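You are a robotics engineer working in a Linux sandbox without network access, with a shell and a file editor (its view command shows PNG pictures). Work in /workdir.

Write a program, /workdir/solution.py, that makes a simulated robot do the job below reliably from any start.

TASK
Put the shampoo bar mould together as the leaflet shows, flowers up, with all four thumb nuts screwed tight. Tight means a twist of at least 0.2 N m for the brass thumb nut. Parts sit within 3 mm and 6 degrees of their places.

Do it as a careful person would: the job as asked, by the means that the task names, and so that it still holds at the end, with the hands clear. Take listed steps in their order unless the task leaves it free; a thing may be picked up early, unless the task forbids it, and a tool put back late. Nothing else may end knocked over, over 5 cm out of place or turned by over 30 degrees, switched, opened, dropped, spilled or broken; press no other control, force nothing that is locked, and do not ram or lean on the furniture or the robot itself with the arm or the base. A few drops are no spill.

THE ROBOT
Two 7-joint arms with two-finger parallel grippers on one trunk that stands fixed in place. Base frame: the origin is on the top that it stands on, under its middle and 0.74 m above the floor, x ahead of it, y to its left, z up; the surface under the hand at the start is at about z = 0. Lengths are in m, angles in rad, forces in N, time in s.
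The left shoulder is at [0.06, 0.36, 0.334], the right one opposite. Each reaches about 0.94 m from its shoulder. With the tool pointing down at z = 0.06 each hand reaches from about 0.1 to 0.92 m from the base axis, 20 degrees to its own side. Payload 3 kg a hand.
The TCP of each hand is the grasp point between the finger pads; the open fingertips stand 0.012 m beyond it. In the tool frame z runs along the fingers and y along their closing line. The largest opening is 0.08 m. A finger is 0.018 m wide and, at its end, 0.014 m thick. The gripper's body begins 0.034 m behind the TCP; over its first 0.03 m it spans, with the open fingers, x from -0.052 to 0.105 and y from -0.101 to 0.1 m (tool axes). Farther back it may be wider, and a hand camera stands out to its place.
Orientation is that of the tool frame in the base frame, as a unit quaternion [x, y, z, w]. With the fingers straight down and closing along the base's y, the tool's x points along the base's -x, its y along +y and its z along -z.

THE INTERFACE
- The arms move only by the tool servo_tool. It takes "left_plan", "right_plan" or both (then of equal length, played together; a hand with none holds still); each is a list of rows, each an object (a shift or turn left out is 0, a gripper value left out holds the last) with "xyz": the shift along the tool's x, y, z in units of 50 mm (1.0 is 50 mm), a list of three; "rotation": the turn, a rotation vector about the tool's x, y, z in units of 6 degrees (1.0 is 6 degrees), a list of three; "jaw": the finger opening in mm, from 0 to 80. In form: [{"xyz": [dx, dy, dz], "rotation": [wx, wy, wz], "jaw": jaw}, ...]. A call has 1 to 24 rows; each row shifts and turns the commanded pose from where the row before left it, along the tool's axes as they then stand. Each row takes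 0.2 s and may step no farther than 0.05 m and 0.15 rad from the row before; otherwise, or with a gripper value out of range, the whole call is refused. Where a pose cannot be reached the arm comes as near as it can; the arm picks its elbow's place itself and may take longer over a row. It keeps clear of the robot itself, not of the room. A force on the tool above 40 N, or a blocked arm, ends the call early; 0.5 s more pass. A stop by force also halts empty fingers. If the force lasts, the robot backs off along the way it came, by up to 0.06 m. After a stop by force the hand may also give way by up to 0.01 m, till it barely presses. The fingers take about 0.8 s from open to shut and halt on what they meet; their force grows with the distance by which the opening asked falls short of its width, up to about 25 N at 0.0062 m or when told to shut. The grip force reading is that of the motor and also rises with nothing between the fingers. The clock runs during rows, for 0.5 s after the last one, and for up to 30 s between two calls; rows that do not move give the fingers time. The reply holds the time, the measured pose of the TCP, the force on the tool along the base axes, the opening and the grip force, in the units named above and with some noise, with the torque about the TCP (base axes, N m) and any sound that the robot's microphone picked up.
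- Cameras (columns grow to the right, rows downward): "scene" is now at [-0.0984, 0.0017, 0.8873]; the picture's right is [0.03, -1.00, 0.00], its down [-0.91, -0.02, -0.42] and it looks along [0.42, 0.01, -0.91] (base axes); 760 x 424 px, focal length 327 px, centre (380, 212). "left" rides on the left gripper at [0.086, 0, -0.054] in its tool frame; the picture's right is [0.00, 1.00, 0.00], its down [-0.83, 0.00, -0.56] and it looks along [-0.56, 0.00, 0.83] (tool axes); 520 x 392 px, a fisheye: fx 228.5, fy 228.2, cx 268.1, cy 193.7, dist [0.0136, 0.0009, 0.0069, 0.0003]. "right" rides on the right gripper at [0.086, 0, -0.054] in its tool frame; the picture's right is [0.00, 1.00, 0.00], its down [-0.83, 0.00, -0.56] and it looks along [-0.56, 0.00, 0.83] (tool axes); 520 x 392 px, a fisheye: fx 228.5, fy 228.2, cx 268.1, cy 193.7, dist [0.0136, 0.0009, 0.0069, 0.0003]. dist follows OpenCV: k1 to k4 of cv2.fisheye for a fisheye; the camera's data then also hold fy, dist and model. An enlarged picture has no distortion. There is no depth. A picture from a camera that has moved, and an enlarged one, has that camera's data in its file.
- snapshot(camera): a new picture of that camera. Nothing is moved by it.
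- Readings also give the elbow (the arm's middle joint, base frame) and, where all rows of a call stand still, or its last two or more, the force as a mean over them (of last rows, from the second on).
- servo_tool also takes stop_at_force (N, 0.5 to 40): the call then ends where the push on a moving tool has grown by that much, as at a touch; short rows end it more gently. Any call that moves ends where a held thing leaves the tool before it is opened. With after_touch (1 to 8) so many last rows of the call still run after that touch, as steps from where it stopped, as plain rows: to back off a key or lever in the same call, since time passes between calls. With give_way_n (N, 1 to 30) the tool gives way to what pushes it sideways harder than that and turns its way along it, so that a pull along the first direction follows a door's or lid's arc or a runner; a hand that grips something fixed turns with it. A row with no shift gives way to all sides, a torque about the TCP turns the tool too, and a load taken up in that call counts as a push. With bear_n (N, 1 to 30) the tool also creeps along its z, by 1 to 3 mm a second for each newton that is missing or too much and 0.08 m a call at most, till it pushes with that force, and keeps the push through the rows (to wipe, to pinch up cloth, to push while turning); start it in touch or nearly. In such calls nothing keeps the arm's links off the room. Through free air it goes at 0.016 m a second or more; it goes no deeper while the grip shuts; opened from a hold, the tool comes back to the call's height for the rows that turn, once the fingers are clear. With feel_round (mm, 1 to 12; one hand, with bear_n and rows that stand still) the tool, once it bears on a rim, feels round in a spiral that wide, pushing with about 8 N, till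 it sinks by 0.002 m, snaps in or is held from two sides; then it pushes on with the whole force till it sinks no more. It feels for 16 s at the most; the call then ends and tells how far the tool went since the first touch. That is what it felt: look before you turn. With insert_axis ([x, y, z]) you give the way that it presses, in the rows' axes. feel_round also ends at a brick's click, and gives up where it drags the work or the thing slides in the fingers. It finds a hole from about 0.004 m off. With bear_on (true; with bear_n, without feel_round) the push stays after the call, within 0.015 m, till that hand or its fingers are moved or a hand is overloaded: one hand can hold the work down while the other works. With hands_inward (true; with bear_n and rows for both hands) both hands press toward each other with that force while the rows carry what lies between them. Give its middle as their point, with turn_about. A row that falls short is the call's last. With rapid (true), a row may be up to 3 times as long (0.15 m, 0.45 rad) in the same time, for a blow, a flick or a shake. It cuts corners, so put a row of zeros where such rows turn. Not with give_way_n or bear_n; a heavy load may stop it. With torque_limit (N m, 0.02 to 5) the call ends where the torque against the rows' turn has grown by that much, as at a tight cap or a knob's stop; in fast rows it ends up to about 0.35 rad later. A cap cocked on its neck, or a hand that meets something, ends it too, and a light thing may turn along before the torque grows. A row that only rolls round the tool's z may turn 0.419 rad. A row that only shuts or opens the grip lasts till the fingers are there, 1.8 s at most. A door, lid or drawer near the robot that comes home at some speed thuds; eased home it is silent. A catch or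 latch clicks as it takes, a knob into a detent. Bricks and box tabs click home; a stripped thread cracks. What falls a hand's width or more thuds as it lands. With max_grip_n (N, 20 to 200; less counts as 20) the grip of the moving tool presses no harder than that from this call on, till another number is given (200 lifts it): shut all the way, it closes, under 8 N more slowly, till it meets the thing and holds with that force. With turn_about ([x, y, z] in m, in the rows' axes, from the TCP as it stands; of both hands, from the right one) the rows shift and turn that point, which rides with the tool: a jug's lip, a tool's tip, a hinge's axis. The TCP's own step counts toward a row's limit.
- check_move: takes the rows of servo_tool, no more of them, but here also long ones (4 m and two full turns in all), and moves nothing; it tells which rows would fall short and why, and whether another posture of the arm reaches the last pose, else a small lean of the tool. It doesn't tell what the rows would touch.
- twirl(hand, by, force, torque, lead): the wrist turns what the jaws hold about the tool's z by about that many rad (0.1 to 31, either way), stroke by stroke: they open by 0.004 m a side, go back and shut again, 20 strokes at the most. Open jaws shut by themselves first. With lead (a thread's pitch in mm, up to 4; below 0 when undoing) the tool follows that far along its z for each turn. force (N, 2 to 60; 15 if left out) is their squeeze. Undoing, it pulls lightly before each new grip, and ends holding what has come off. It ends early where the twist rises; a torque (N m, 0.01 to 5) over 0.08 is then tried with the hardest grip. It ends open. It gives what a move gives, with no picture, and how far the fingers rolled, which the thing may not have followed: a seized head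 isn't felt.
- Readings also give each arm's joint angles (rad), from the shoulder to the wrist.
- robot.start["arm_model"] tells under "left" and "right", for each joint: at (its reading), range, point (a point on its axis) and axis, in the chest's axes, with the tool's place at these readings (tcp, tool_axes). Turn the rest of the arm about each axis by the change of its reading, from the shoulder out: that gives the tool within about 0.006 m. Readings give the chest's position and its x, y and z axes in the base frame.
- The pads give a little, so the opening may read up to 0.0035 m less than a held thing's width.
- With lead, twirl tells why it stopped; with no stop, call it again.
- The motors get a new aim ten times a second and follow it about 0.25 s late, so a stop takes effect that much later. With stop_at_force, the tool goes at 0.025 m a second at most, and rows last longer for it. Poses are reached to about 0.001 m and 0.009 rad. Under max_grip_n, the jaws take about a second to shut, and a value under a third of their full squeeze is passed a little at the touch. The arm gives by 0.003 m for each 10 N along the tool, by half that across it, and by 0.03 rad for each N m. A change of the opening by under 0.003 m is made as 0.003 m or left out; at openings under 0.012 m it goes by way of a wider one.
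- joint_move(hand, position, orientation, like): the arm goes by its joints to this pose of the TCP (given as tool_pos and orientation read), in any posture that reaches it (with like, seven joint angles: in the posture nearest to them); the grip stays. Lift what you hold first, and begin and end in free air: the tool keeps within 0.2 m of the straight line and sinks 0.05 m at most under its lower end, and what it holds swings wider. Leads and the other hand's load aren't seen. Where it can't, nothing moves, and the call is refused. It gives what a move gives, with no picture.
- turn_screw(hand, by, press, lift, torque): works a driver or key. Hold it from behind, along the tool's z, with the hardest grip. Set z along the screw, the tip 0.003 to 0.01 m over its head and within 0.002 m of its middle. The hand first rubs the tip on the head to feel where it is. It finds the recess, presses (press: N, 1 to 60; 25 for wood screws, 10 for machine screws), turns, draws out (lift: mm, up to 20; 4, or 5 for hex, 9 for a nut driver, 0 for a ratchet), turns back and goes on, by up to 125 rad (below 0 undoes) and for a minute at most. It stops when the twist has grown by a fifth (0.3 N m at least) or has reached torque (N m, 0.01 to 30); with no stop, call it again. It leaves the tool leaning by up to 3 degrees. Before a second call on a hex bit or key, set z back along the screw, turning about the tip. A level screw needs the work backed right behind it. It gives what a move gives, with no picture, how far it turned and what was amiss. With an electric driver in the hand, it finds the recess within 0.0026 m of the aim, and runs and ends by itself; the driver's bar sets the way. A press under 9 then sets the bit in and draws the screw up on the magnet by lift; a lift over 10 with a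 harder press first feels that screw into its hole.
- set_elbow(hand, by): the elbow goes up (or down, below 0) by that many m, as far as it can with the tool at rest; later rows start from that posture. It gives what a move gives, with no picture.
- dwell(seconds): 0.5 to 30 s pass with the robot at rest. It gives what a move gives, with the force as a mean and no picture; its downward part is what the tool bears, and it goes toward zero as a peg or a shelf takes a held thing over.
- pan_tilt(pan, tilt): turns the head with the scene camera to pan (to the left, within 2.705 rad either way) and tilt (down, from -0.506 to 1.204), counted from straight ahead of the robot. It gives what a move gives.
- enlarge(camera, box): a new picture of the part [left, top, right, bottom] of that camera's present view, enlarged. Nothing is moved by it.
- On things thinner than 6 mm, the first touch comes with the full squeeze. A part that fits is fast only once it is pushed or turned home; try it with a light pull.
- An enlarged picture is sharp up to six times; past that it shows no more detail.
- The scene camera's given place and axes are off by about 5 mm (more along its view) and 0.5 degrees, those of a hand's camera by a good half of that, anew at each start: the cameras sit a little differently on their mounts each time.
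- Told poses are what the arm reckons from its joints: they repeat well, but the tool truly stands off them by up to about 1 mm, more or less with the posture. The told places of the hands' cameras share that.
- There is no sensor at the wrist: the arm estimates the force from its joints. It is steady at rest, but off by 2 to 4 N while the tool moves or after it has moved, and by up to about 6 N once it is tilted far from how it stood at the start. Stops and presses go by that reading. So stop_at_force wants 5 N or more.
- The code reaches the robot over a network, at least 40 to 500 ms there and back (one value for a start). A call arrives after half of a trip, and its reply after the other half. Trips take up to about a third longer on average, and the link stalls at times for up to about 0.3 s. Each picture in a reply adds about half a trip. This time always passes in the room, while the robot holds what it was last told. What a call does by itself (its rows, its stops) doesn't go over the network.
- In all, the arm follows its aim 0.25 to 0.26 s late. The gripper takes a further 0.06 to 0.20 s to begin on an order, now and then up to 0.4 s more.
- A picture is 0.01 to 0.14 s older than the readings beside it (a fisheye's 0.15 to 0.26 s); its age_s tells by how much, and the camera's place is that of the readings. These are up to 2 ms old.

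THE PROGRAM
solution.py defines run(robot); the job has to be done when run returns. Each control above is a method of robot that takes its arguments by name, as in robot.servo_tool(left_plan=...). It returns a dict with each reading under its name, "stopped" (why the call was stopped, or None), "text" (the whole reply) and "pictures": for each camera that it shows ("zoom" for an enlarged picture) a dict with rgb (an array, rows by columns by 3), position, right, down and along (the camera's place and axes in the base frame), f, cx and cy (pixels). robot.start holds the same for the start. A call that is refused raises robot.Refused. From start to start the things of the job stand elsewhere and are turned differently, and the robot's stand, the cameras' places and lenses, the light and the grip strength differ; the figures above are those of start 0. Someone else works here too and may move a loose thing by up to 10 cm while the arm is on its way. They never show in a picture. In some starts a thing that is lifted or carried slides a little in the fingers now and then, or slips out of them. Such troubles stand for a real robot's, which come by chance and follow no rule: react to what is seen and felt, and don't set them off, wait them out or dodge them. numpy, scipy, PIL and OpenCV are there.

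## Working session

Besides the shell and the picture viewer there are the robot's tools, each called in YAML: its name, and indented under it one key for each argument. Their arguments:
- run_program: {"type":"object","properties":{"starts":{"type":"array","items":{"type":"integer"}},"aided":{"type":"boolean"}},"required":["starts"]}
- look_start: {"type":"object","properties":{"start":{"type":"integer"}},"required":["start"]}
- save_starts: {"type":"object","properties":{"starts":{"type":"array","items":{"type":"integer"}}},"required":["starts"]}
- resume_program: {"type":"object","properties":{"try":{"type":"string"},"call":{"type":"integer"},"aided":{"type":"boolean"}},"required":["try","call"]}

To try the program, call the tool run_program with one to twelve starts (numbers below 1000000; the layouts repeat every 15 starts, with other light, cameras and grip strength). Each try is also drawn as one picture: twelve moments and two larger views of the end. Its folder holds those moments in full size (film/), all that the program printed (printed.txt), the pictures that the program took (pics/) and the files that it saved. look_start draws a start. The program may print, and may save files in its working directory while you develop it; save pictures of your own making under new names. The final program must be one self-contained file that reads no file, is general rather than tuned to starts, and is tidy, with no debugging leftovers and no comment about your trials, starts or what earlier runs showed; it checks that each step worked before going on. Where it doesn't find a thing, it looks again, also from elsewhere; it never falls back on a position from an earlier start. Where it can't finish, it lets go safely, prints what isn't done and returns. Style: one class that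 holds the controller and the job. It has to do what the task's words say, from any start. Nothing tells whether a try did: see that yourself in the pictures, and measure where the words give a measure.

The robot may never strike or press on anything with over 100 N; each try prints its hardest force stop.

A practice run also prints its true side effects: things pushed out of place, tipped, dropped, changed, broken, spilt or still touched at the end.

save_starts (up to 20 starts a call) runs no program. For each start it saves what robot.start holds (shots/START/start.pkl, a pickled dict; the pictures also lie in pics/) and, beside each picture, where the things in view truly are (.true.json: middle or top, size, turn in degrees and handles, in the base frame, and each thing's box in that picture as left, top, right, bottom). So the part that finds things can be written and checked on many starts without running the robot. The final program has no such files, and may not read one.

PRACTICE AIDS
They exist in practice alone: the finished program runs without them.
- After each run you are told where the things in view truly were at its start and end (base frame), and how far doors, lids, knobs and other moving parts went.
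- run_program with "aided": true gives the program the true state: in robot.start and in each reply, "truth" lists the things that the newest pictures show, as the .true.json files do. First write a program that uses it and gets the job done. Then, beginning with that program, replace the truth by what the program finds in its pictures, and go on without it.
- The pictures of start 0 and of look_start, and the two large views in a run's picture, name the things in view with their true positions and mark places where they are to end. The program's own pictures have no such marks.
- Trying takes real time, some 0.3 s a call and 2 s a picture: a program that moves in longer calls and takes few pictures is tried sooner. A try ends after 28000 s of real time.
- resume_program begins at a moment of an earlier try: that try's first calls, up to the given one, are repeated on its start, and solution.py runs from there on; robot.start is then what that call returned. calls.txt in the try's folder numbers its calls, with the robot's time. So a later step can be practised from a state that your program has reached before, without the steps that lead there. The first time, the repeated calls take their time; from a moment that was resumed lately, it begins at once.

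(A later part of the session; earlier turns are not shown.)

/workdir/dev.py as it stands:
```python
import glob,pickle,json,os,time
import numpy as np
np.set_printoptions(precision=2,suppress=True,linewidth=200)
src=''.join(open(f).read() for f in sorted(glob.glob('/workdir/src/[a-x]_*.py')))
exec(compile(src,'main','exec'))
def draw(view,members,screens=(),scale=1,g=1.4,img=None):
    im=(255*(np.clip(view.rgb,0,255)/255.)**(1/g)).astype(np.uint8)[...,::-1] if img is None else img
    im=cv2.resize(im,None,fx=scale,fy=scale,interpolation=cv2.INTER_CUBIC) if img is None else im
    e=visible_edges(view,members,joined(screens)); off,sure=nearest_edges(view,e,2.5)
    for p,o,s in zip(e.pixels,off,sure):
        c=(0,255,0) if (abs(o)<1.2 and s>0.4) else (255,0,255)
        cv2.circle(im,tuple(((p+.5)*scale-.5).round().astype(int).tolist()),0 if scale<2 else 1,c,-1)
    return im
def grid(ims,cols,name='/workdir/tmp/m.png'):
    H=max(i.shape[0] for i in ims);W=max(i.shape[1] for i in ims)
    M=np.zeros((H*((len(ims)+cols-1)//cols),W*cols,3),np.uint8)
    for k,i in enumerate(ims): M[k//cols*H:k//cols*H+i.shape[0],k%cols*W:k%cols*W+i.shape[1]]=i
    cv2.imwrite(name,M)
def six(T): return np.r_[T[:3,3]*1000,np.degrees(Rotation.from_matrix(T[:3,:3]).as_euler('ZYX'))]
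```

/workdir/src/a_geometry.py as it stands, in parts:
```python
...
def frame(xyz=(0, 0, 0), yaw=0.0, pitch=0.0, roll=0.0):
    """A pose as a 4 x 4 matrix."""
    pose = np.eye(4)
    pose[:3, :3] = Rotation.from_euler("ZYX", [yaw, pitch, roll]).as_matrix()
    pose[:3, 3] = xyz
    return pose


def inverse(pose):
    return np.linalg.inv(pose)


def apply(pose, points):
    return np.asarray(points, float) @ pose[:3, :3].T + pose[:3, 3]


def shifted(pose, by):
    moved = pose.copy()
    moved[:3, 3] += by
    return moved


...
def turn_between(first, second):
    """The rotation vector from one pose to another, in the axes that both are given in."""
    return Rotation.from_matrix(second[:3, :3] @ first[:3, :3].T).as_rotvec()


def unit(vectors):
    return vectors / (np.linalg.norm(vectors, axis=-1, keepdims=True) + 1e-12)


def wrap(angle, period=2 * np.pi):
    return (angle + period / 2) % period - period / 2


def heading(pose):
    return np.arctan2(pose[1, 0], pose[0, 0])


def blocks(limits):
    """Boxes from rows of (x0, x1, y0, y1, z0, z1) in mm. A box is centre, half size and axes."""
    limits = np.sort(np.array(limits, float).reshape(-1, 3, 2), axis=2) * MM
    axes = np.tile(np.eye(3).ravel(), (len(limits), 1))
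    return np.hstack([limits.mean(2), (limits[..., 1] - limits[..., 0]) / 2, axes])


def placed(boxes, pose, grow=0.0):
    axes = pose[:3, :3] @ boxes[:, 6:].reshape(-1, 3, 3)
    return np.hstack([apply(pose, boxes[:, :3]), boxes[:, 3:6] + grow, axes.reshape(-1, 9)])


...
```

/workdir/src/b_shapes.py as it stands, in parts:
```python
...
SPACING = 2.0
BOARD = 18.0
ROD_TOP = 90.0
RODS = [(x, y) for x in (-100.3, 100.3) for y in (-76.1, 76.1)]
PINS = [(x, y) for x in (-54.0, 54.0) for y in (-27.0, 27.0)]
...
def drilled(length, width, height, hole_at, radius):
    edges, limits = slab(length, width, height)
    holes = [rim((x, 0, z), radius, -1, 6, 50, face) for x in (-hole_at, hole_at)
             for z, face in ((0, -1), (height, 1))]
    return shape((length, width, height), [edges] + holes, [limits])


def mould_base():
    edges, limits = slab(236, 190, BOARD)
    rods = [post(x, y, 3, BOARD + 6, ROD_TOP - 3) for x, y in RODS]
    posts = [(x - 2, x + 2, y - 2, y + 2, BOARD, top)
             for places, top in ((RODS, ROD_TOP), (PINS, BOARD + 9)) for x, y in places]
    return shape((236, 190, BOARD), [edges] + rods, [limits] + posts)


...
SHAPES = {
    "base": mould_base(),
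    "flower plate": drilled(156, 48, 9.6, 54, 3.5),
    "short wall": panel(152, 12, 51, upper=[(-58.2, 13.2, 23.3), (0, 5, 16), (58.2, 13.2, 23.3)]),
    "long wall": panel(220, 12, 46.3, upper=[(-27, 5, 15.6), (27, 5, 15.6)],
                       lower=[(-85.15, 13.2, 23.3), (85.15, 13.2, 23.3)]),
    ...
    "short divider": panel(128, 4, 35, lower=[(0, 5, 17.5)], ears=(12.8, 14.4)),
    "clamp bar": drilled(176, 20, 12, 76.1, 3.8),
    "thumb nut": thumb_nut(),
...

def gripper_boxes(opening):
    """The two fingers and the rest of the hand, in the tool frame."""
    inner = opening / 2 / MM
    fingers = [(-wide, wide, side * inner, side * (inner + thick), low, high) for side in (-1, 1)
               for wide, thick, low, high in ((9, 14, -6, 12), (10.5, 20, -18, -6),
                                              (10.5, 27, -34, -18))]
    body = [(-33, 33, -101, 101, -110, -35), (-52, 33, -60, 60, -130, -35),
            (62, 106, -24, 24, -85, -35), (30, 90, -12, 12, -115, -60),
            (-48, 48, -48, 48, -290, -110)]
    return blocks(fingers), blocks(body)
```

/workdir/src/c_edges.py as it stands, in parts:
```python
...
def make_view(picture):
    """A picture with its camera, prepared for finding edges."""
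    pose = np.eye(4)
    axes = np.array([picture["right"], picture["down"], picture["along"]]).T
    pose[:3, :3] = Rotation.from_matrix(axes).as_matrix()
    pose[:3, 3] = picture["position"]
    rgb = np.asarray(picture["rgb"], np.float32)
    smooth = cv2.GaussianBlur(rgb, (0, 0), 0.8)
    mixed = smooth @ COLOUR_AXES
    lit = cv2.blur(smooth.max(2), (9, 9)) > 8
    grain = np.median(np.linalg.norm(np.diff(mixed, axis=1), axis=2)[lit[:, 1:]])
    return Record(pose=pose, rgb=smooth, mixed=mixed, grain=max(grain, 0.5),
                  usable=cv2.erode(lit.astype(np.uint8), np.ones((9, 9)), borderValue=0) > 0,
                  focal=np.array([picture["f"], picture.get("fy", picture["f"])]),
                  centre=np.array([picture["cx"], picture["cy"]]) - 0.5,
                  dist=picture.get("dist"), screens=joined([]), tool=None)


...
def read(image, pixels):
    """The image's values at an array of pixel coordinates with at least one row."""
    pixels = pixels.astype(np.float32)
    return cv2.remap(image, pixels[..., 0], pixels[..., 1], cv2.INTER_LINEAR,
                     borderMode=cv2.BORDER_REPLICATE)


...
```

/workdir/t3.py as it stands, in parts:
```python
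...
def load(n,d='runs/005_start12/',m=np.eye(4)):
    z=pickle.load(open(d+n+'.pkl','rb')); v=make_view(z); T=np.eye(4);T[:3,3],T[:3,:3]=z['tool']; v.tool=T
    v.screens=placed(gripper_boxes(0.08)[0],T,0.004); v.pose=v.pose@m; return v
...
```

View /workdir/start0/pics/000_scene.png

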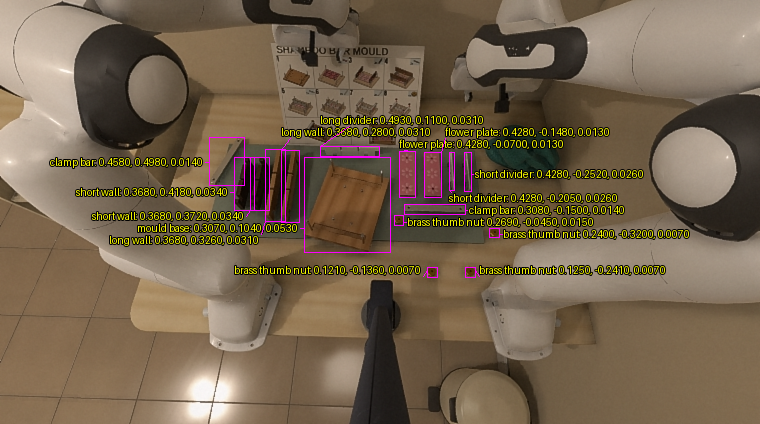

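```bash
cd /workdir && cat solution.py | head -130; ls runs shots shots/0 runs/008_start12; python -c "
import json,pickle
d=json.load(open('shots/0/pics/000_scene.true.json')) if __import__('os').path.exists('shots/0/pics/000_scene.true.json') else None
print(json.dumps(d)[:3000])
s=pickle.load(open('shots/0/start.pkl','rb'));print(s.keys());print(s['arm_model'])
"
```

```text
import numpy as np, cv2, pickle, json
from scipy.spatial.transform import Rotation as Rot
def down(yaw):
    # yaw 0: closing along base y, tool x along -x
    return Rot.from_euler('z',yaw).as_matrix()@np.diag([-1.,1,-1])
class H:
    def __init__(s,robot):
        s.r=robot; s.last=robot.start; s.n=0
    def pose(s,h):
        return np.array(s.last[h+'_tool_pos']),Rot.from_quat(s.last[h+'_orientation']).as_matrix()
    def call(s,name,**k):
        r=getattr(s.r,name)(**k)
        if 'left_tool_pos' in r: s.last=r
        return r
    def rows(s,p0,R0,p1,R1,step=0.04,rs=0.13):
        rv=Rot.from_matrix(R0.T@R1).as_rotvec()
        n=max(1,int(np.ceil(max(np.linalg.norm(p1-p0)/step,np.linalg.norm(rv)/rs))))
        out=[];R=R0
        for i in range(n):
            out.append({'xyz':(R.T@(p1-p0)/n/0.05).tolist(),'rotation':(rv/n/np.radians(6)).tolist()})
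            R=R@Rot.from_rotvec(rv/n).as_matrix()
        return out
    def move(s,h,p,R=None,jaw=None,step=0.04,**k):
        p0,R0=s.pose(h)
        if R is None:R=R0
        rows=s.rows(p0,R0,np.array(p,float),R,step)
        if jaw is not None: rows[0]['jaw']=jaw
        for i in range(0,len(rows),24):
            r=s.call('servo_tool',**{h+'_plan':rows[i:i+24]},**k)
            if r['stopped']: print('stopped',r['stopped']);break
        return r
    def save(s,name,pic):
        pickle.dump(pic,open(name+'.pkl','wb'))
        cv2.imwrite(name+'.png',pic['rgb'][...,::-1])
    def cam(s,h):
        p,R=s.pose(h)
        C=np.array([[0,1,0],[-0.827,0,-0.5622],[-0.5622,0,0.827]]).T
        return p+R@np.array([0.086,0,-0.054]),R@C
    def fish(s,h,P):
        c,Rc=s.cam(h); q=(np.atleast_2d(P)-c)@Rc
        r=np.hypot(q[:,0],q[:,1]); th=np.arctan2(r,q[:,2])
        td=th*(1+0.0136*th**2+0.0009*th**4+0.0069*th**6+0.0003*th**8)
        return np.c_[268.1+228.5*td*q[:,0]/r,193.7+228.2*td*q[:,1]/r]
    def zoom(s,h,P,half,name):
        u=s.fish(h,np.array(P,float)+1e-6)[0]
        b=[int(max(0,u[0]-half)),int(max(0,u[1]-half)),int(min(520,u[0]+half)),int(min(392,u[1]+half))]
        r=s.r.enlarge(camera=h,box=b); z=r['pictures']['zoom']; z['tool']=s.pose(h); z['box']=b; z['hand']=h; z['truth']=r.get('truth')
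        s.save(name,z); return z
    def view(s,h,P,yaw,pitch,dist):
        # camera looks at P; pitch: extra tilt about tool y
        R=down(yaw)@Rot.from_euler('y',-pitch).as_matrix()
        c=np.array(P)-dist*(R@np.array([-0.5622,0,0.827]))
        p=c-R@np.array([0.086,0,-0.054])
        print('view',p)
        r=s.move(h,p,R)
        s.call('dwell',seconds=0.5)
        print(s.pose(h)[0]-p)
import numpy as np
from scipy.spatial.transform import Rotation as Rot
class Kin:
    def __init__(s,start,h):
        m=start['arm_model'][h]; c=np.array(start['chest position'])
        s.at=np.array(m['at']);s.rng=np.array(m['range']);s.pt=np.array(m['point'])+c;s.ax=np.array(m['axis']);s.ax/=np.linalg.norm(s.ax,axis=1)[:,None]
        s.tcp=np.array(m['tcp'])+c;s.R=np.array(m['tool_axes']).T;s.h=h
    def fk(s,q):
        R=np.eye(3);t=np.zeros(3);P=[];A=[]
        for i in range(7):
            p=R@s.pt[i]+t;a=R@s.ax[i];P.append(p);A.append(a)
            D=Rot.from_rotvec(a*(q[i]-s.at[i])).as_matrix();R=D@R;t=D@(t-p)+p
        return R@s.tcp+t,R@s.R,np.array(P),np.array(A)
    def ik(s,p,R,q0,fix3=None):
        q=np.array(q0,float)
        for it in range(100):
            t,Rt,P,A=s.fk(q)
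            e=np.r_[p-t,0.3*Rot.from_matrix(R@Rt.T).as_rotvec()]
            if np.linalg.norm(e)<1e-4: return q
            J=np.vstack([np.cross(A,t-P).T,0.3*A.T])
            if fix3 is not None: J[:,2]=0;q[2]=fix3
            for k in range(3):
                d=J.T@np.linalg.solve(J@J.T+1e-4*np.eye(6),e)
                b=((q<=s.rng[:,0])&(d<0))|((q>=s.rng[:,1])&(d>0))
                if not b.any():break
                J[:,b]=0
            d*=min(1,0.3/np.abs(d).max())
            q=np.clip(q+d,s.rng[:,0],s.rng[:,1])
        return None
def run(robot):
    h=H(robot)
    D=np.radians
    np.set_printoptions(precision=4,suppress=True,linewidth=200)
    K={s:Kin(robot.start,s) for s in ('left','right')}
    def jm(hand,p,yaw):
        sg=1 if hand=='left' else -1
        az=np.arctan2(p[1]-sg*0.36,p[0]-0.06)
        q=K[hand].ik(np.array(p),down(yaw),[-sg*az,0,0,2.2,0,1,sg*(yaw-az)],0)
        r=h.call('joint_move',hand=hand,position=list(p),orientation=Rot.from_matrix(down(yaw)).as_quat().tolist(),like=q.tolist())
        print('jm',r['time'],r['stopped'],q,r[hand+'_joint angles'],r[hand+'_tool_pos'])
    def reach(hand,pts,via):
      for P in pts:
        out=''
        sg=1 if hand=='left' else -1
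        az=np.degrees(np.arctan2(P[1]-sg*0.36,P[0]-0.06))
        for rel in range(-180,100,30):
            yaw=az+sg*rel
            p,R=h.pose(hand); rows=[]
            y0=np.degrees(np.arctan2(-R[1,0],-R[0,0]))
            for pp,yy in ((via,(yaw+y0)/2),(P+(0.09,),yaw),(P+(0.014,),yaw)):
                R1=down(D(yy)); rows.append({'xyz':(R.T@(np.array(pp)-p)/0.05).tolist(),'rotation':(Rot.from_matrix(R.T@R1).as_rotvec()/D(6)).tolist()});R=R1;p=np.array(pp)
            t=robot.check_move(**{hand+'_plan':rows})['text']
            out+=' %d:%s'%(yaw,'OK' if 'every' in t else t.split('(row')[1].split(';')[0].replace('the arm would meet','meet').replace('at its end (1 is at the shoulder)',''))
        print(hand,P,out)
    jm('right',(0.45,-0.36,0.5),0)
    jm('left',(0.40,0.11,0.2),D(-90))
    h.move('left',[0.493,0.11,0.12],down(D(-90)),jaw=20)
    h.move('left',[0.493,0.11,0.085],down(D(-90)))
    r=h.move('left',[0.493,0.11,0.048],down(D(-90)),step=0.003,stop_at_force=6)
    print(r['text'])
    h.save('sc0',robot.enlarge(camera='scene',box=[260,60,440,200])['pictures']['zoom'])
    h.move('left',[0.47,0.11,0.14]) if False else None
    h.move('left',h.pose('left')[0]+[0,0,0.07])
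    jm('left',(0.33,0.0,0.2),D(-60))
    pts=[(0.058,-0.233),(0.063,-0.12),(0.071,0.043),(0.097,-0.019),(0.088,-0.1),(0.125,-0.241),(0.199,-0.377),(0.195,-0.315),(0.258,-0.399),(0.119,0.036)]
    reach('left',pts,(0.25,-0.08,0.15))
    jm('left',(0.36,0.55,0.4),D(30))
    h.save('sc1',robot.snapshot(camera='scene')['pictures']['scene'])
    jm('right',(0.33,0.0,0.2),D(60))
    reach('right',[(0.063,-0.12),(0.071,0.043),(0.097,-0.019),(0.088,-0.1),(0.119,0.036),(0.246,-0.12)],(0.25,0.0,0.15))
runs:
002_start1
003_start0
004_start12
005_start12
007_start12
008_start12

runs/008_start12:
calls.txt
film
film.png
pics
printed.txt
sc0.pkl
sc0.png
sc1.pkl
sc1.png
solution.py

shots:
0
1
10
1004
11
12
13
14
15
18
2
29
3
4
5
6
7
8
9

shots/0:
pics
start.pkl
{"time_s": 0.0, "things": [{"name": "mould base", "centre": [0.307, 0.104, 0.053], "size": [0.236, 0.19, 0.09], "yaw": 167.0, "tilt": 0, "foot_top_z": [0.008, 0.098], "box": [304, 157, 390, 252]}, {"name": "flower plate", "centre": [0.428, -0.07, 0.013], "size": [0.156, 0.048, 0.01], "yaw": 0.0, "tilt": 0, "foot_top_z": [0.008, 0.018], "box": [399, 151, 415, 197]}, {"name": "short wall", "centre": [0.368, 0.372, 0.034], "size": [0.152, 0.012, 0.051], "yaw": 0.0, "tilt": 0, "foot_top_z": [0.008, 0.059], "box": [250, 157, 269, 210]}, {"name": "long wall", "centre": [0.368, 0.28, 0.031], "size": [0.22, 0.012, 0.046], "yaw": 0.0, "tilt": 0, "foot_top_z": [0.008, 0.055], "box": [281, 150, 299, 222]}, {"name": "short divider", "centre": [0.428, -0.205, 0.026], "size": [0.128, 0.004, 0.035], "yaw": 0.0, "tilt": 0, "foot_top_z": [0.008, 0.043], "box": [449, 152, 454, 190]}, {"name": "clamp bar", "centre": [0.458, 0.498, 0.014], "size": [0.176, 0.02, 0.012], "yaw": -18.0, "tilt": 0, "foot_top_z": [0.008, 0.02], "box": [209, 137, 244, 185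]}, {"name": "flower plate", "centre": [0.428, -0.148, 0.013], "size": [0.156, 0.048, 0.01], "yaw": 0.0, "tilt": 0, "foot_top_z": [0.008, 0.018], "box": [424, 152, 441, 197]}, {"name": "short wall", "centre": [0.368, 0.418, 0.034], "size": [0.152, 0.012, 0.051], "yaw": 0.0, "tilt": 0, "foot_top_z": [0.008, 0.059], "box": [234, 157, 254, 210]}, {"name": "long wall", "centre": [0.368, 0.326, 0.031], "size": [0.22, 0.012, 0.046], "yaw": 0.0, "tilt": 0, "foot_top_z": [0.008, 0.055], "box": [265, 149, 285, 221]}, {"name": "short divider", "centre": [0.428, -0.252, 0.026], "size": [0.128, 0.004, 0.035], "yaw": 0.0, "tilt": 0, "foot_top_z": [0.008, 0.043], "box": [464, 152, 471, 191]}, {"name": "clamp bar", "centre": [0.308, -0.15, 0.014], "size": [0.176, 0.02, 0.012], "yaw": -90.0, "tilt": 0, "foot_top_z": [0.008, 0.02], "box": [404, 204, 465, 214]}, {"name": "long divider", "centre": [0.493, 0.11, 0.031], "size": [0.182, 0.004, 0.046], "yaw": -90.0, "tilt": 0, "foot_top_z": [0.008, 0.054], "box": [320, 146, 379, 156]}, {"name": "brass thumb nut", "centre": [0.269, -0.045, 0.015], "size": [0.026, 0.025, 0.014], "yaw": -5.0, "tilt": 0, "foot_top_z": [0.008, 0.022], "box": [394, 215, 403, 225]}, {"name": "brass thumb nut", "centre": [0.121, -0.136, 0.007], "size": [0.026, 0.025, 0.014], "yaw": 20.0, "tilt": 0, "foot_top_z": [0.0, 0.014], "box": [427, 267, 437, 277]}, {"name": "brass thumb nut", "centre": [0.24, -0.32, 0.007], "size": [0.026, 0.025, 0.014], "yaw": 108.0, "tilt": 0, "foot_top_z": [0.0, 0.014], "box": [489, 228, 499, 237]}, {"name": "brass thumb nut", "centre": [0.125, -0.241, 0.007], "size": [0.026, 0.025, 0.014], "yaw": 83.0, "tilt": 0, "foot_top_z": [0.0, 0.014], "box": [465, 267, 475, 277]}]}
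dict_keys(['stopped', 'text', 'time', 'left_tool_pos', 'left_orientation', 'left_contact_force', 'left_wrist_torque', 'left_grip_width', 'left_grip_force', 'left_joint angles', 'left_elbow', 'right_tool_pos', 'right_orientation', 'right_contact_force', 'right_wrist_torque', 'right_grip_width', 'right_grip_force', 'right_joint angles', 'right_elbow', 'chest position', 'chest axes', 'head pan, tilt', 'pictures', 'arm_model'])
{'left': {'at': [0.22009, 0.12008, 0.11833, 2.02161, -0.01693, 1.0006, 0.34697], 'range': [[-2.86234, 2.86234], [-1.72788, 1.72788], [-2.86234, 2.86234], [0.10472, 3.03687], [-2.86234, 2.86234], [-0.57596, 3.12414], [-3.64774, 2.07694]], 'point': [[0.06, 0.36, 0.0], [0.06, 0.36, 0.0], [0.097, 0.3517, 0.3138], [0.1742, 0.3245, 0.3039], [0.5206, 0.2008, 0.1661], [0.5206, 0.2008, 0.1661], [0.6034, 0.1709, 0.0592]], 'axis': [[0.0, 0.0, -1.0], [0.2183, 0.9759, 0.0], [-0.117, 0.0262, -0.9928], [0.3312, 0.9435, -0.0142], [-0.7918, 0.2861, 0.5397], [0.3398, 0.9405, 0.0001], [-0.0001, 0.0, 1.0]], 'slides': [False, False, False, False, False, False, False], 'tcp': [0.6034, 0.1709, -0.0408], 'tool_axes': [[-1.0, -0.0003, -0.0001], [-0.0003, 1.0, 0.0], [0.0001, 0.0, -1.0]]}, 'right': {'at': [0.15237, -0.20036, 0.08884, 2.46859, 0.02321, 0.87266, 0.22445], 'range': [[-2.86234, 2.86234], [-1.72788, 1.72788], [-2.86234, 2.86234], [0.10472, 3.03687], [-2.86234, 2.86234], [-0.57596, 3.12414], [-3.64774, 2.07694]], 'point': [[0.06, -0.36, 0.0], [0.06, -0.36, 0.0], [-0.0022, -0.3696, 0.3097], [0.0763, -0.3501, 0.3261], [0.4143, -0.2708, 0.1425], [0.4143, -0.2708, 0.1425], [0.5001, -0.2512, 0.0355]], 'axis': [[0.0, 0.0, 1.0], [-0.1519, 0.9884, 0.0], [-0.1968, -0.0302, 0.98], [-0.2373, 0.9713, -0.0177], [0.7469, 0.1707, -0.6427], [-0.2228, 0.9749, 0.0], [0.0001, 0.0001, -1.0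]], 'slides': [False, False, False, False, False, False, False], 'tcp': [0.5001, -0.2512, -0.0645], 'tool_axes': [[-1.0, -0.0002, -0.0001], [-0.0002, 1.0, 0.0001], [0.0001, 0.0001, -1.0]]}}
```

```bash
cd /workdir && python - <<'E'
import re
s=open('src/b_shapes.py').read()
s=s.replace("BOARD = 18.0","BOARD = 19.5").replace("(-100.3, 100.3) for y in (-76.1, 76.1)","(-100.1, 100.1) for y in (-76.2, 76.2)").replace("(PINS, BOARD + 9)","(PINS, BOARD + 10)").replace("drilled(176, 20, 12, 76.1, 3.8)","drilled(176, 20, 12, 76.2, 3.75)")
s=s[:s.index("\n\ndef gripper_boxes")]
s+='''

def seat(kind, x, y, level, yaw, entry, drop=0.0):
    """A part's place on the base, the height over it where the part first meets its guides, and
    how far it may be left to slide down them."""
    return Record(kind=kind, pose=frame(np.array([x, y, BOARD + level]) * MM, yaw * DEG),
                  entry=entry * MM, drop=drop * MM)


SEATS = [
    *(seat("flower plate", 0, y, 0, 0, 10, 6.5) for y in (-27, 27)),
    *(seat("short wall", x, 0, -5, 90, 15) for x in (-85.15, 85.15)),
    *(seat("long wall", 0, y, 0, 0, 46) for y in (-58.2, 58.2)),
    seat("long divider", 0, 0, 0, 0, 46),
    *(seat("short divider", x, 0, 10.2, 90, 36) for x in (-27, 27)),
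    *(seat("clamp bar", x, 0, 46.3, 90, 24.2) for x in (-100.1, 100.1)),
    *(seat("thumb nut", x, y, 58.3, 0, 12.2) for x, y in RODS),
]


'''
open('src/b_shapes.py','w').write(s)
E
cat > src/e_arm.py <<'E'
# ---------------------------------------------------------------- the arms

HANDS = ("left", "right")
DOWNWARD = np.diag([-1.0, 1.0, -1.0, 1.0])
FINGERTIP = 12 * MM
WIDE_OPEN = 80 * MM
JOINT_MARGIN = np.array([0.1, 0.1, 1.8, 0.04, 1.6, 0.1, 0.15])
HEAD_POST = blocks([(-27, 27, -27, 27, 0, 450), (-48, 48, -48, 48, 0, 20)])
PEDESTAL = blocks([(-160, 72, -95, 95, 0, 45), (-110, 66, -70, 70, 45, 145),
                   (-58, 58, -58, 58, 145, 300)])
PALM = blocks([(-33, 33, -101, 101, -110, -35), (-52, 33, -60, 60, -130, -35),
               (62, 106, -24, 24, -85, -35), (30, 90, -12, 12, -115, -60),
               (-48, 48, -48, 48, -290, -110)])


def fingers(opening):
    """The two fingers in the tool frame."""
    inner = opening / 2 / MM
    return blocks([(-wide, wide, side * inner, side * (inner + thick), low, high)
                   for wide, thick, low, high in ((9, 14, -4, 12), (10, 19, -12, -4),
                                                  (10.5, 27, -34, -12)) for side in (-1, 1)])


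def pose_of(axes, position):
    pose = frame(position)
    pose[:3, :3] = Rotation.from_matrix(np.array(axes).T).as_matrix()
    return pose


def camera_pose(picture):
    return pose_of([picture["right"], picture["down"], picture["along"]], picture["position"])


def make_arm(start, hand):
    """An arm's joints and its camera's told mount, from what the robot says at the start."""
    model, chest = start["arm_model"][hand], pose_of(start["chest axes"], start["chest position"])
    tool = chest @ pose_of(model["tool_axes"], model["tcp"])
    points, limits = apply(chest, model["point"]), np.array(model["range"]).T
    side = np.sign(points[1, 1])
    told = shifted(tool, np.array(start[hand + "_tool_pos"]) - tool[:3, 3])
    return Record(side=side, zero=np.array(model["at"]), points=points, tool=tool,
                  axes=unit(np.array(model["axis"]) @ chest[:3, :3].T),
                  low=limits[0] + JOINT_MARGIN, high=limits[1] - JOINT_MARGIN,
                  pedestal=placed(PEDESTAL, frame(points[1] * [1, 1, 0])),
                  rest=frame(points[1] + [0.33, side * 0.05, 0.14], side * 10 * DEG) @ DOWNWARD,
                  camera=inverse(told) @ camera_pose(start["pictures"][hand]), mount=np.eye(4))


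def forward(arm, angles):
    """The tool's pose and each joint's point and axis at these joint angles."""
    turns = Rotation.from_rotvec(arm.axes * (angles - arm.zero)[:, None]).as_matrix()
    turn, shift, points, axes = np.eye(3), np.zeros(3), [], []
    for point, axis, step in zip(arm.points, arm.axes, turns):
        points.append(turn @ point + shift)
        axes.append(turn @ axis)
        turn = turn @ step
        shift = points[-1] - turn @ point
    pose = np.eye(4)
    pose[:3, :3], pose[:3, 3] = turn, shift
    return pose @ arm.tool, np.array(points), np.array(axes)


def posture(arm, tool):
    """Joint angles that reach the pose with the elbow up, or None."""
    wrist = apply(tool, [0, 0, -0.2]) - arm.points[1]
    bearing = np.arctan2(wrist[1], wrist[0])
    middle = (arm.low[6] + arm.high[6]) / 2
    roll = middle + wrap(arm.side * (heading(tool @ DOWNWARD) - bearing) - middle)
    angles = np.array([-arm.side * bearing, 0.3, 0, 2.2, 0, 0.65, roll])
    for _ in range(16):
        pose, points, axes = forward(arm, angles)
        miss = np.r_[tool[:3, 3] - pose[:3, 3], 0.3 * turn_between(pose, tool)]
        if np.linalg.norm(miss) < 2e-4:
            bent = angles[3] > 0.7
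            return angles if bent and np.all((angles > arm.low) & (angles < arm.high)) else None
        rates = np.vstack([np.cross(axes, pose[:3, 3] - points).T, 0.3 * axes.T])
        step = rates.T @ np.linalg.solve(rates @ rates.T + 1e-4 * np.eye(6), miss)
        angles = angles + step * min(1, 0.5 / np.abs(step).max())
    return None


def limbs(arm, angles):
    """Boxes round the upper arm, the forearm and the wrist."""
    _, points, axes = forward(arm, angles)
    boxes = []
    for first, last, hinge, wide in ((1, 3, 1, 0.12), (3, 5, 5, 0.10), (5, 6, 5, 0.07)):
        span = points[last] - points[first]
        thin = unit(np.cross(span, axes[hinge]))
        sides = np.column_stack([unit(span), np.cross(thin, unit(span)), thin])
        boxes.append(np.r_[points[first] + span / 2, np.linalg.norm(span) / 2 + 0.045, wide, 0.055,
                           sides.ravel()])
    return np.array(boxes)


def grips(kind):
    """Ways to hold a part from above, the plainest first. A grip's pose is the tool's in the part."""
    length, width, height = SHAPES[kind].size / MM
    levels = {2.5: 0, 5.0: 1} if height < 20 else {height - 13: 0, height - 9: 1}
    rolls = (0, -10, 10) if width < 6 else (0,)
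    if kind == "thumb nut":
        offsets, turns, pitches = (0,), range(0, 360, 20), (0, -15, 15, -25, 25, -35, 35)
    else:
        spans = (0, 14, 27, 42, length / 2 - 24, length / 2 - 8, length / 2)
        offsets = sorted({side * span for span in spans for side in (-1, 1)})
        turns, pitches = (0, 180), (0, -12, 12, -24, 24)
    found = []
    for offset, level, turn, pitch, roll in itertools.product(offsets, levels, turns, pitches, rolls):
        tip = np.array([offset, 0, level + 9 * abs(np.sin(pitch * DEG))]) * MM
        pose = frame(tip, turn * DEG, pitch * DEG) @ DOWNWARD @ frame([0, 0, -FINGERTIP])
        found.append(Record(pose=pose, roll=roll * DEG, offset=offset * MM, pitch=pitch * DEG,
                            cost=abs(offset) / 20 + levels[level] + abs(pitch) / 6 + abs(roll) / 4))
    return sorted(found, key=lambda grip: grip.cost)


E
python - <<'E'
s=open('/workdir/src/c_edges.py').read()
old=s[s.index("    pose = np.eye(4)\n    axes = np.array([picture"):s.index("    rgb = np.asarray(picture")]
s=s.replace(old,"").replace("return Record(pose=pose, rgb=smooth,","return Record(pose=camera_pose(picture), rgb=smooth,")
open('/workdir/src/c_edges.py','w').write(s)
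E
cat > t1.py <<'E'
from dev import *
st=pickle.load(open('shots/0/start.pkl','rb'))
for h in HANDS:
    a=make_arm(st,h); print(six(a.camera), posture(a,a.rest), a.rest[:3,3])
    t=time.time()
    for r in (0.26,0.28,0.3,0.35,0.5,0.7,0.78,0.8):
        for z in (0.02,0.2):
            print(r,z,posture(a,frame([0.06+r*0.7,a.side*(0.36-r*0.714),z],0.3)@DOWNWARD), posture(a,frame([0.06+r*0.7,a.side*(0.36-r*0.714),z],0.3,0.2)@DOWNWARD))
    print((time.time()-t)/32)
    break
print({k:v for k,v in st['pictures']['left'].items() if k!='rgb'})
for k in SHAPES: print(k,len(grips(k)))
E
python t1.py
```

```text
[ 86.59  -0.07 -54.01  90.07  -0.03 -34.2 ] [-0.15 -0.71 -0.    2.36 -0.    1.5   0.02] [0.39 0.41 0.47]
0.26 0.02 None [0.42 0.24 0.47 2.94 0.94 0.09 0.24]
0.26 0.2 None None
0.28 0.02 None [0.44 0.25 0.41 2.91 0.79 0.11 0.36]
0.28 0.2 None [ 0.66 -0.58  0.07  2.98  0.27  0.86  0.82]
0.3 0.02 [ 0.8   0.27 -0.    2.96 -0.   -0.09  1.1 ] [0.47 0.27 0.36 2.87 0.67 0.14 0.45]
0.3 0.2 None [ 0.67 -0.5   0.07  2.93  0.27  0.84  0.83]
0.35 0.02 [ 0.8   0.31 -0.    2.82 -0.    0.01  1.1 ] [0.54 0.31 0.25 2.74 0.49 0.21 0.6 ]
0.35 0.2 [ 0.8  -0.38 -0.    2.86 -0.    0.66  1.1 ] [ 0.67 -0.32  0.07  2.78  0.27  0.81  0.84]
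0.5 0.02 [ 0.8   0.5  -0.    2.35 -0.    0.29  1.1 ] [0.64 0.52 0.13 2.28 0.25 0.46 0.82]
0.5 0.2 [ 0.8   0.05 -0.    2.38 -0.    0.71  1.1 ] [0.66 0.1  0.09 2.3  0.22 0.85 0.9 ]
0.7 0.02 [ 0.8   0.9   0.    1.53 -0.    0.71  1.1 ] [0.71 0.95 0.07 1.42 0.16 0.88 0.95]
0.7 0.2 [ 0.8   0.6   0.    1.56 -0.    0.99  1.1 ] [0.71 0.66 0.06 1.44 0.15 1.15 0.99]
0.78 0.02 [ 0.8   1.21  0.    0.93 -0.    0.99  1.1 ] None
0.78 0.2 [ 0.8   0.93  0.    0.99 -0.    1.23  1.1 ] None
0.8 0.02 None None
0.8 0.2 None None
0.0008530765771865845
{'position': array([0.52, 0.17, 0.35]), 'right': array([ 0.,  1., -0.]), 'down': array([ 0.83, -0.  ,  0.56]), 'along': array([ 0.56, -0.  , -0.83]), 'f': 228.5, 'cx': 268.1, 'cy': 193.7, 'fy': 228.2, 'dist': array([0.01, 0.  , 0.01, 0.  ]), 'model': 'fisheye', 'age_s': 0.182}
base 260
flower plate 260
short wall 260
long wall 260
long divider 780
short divider 780
clamp bar 260
thumb nut 252
```

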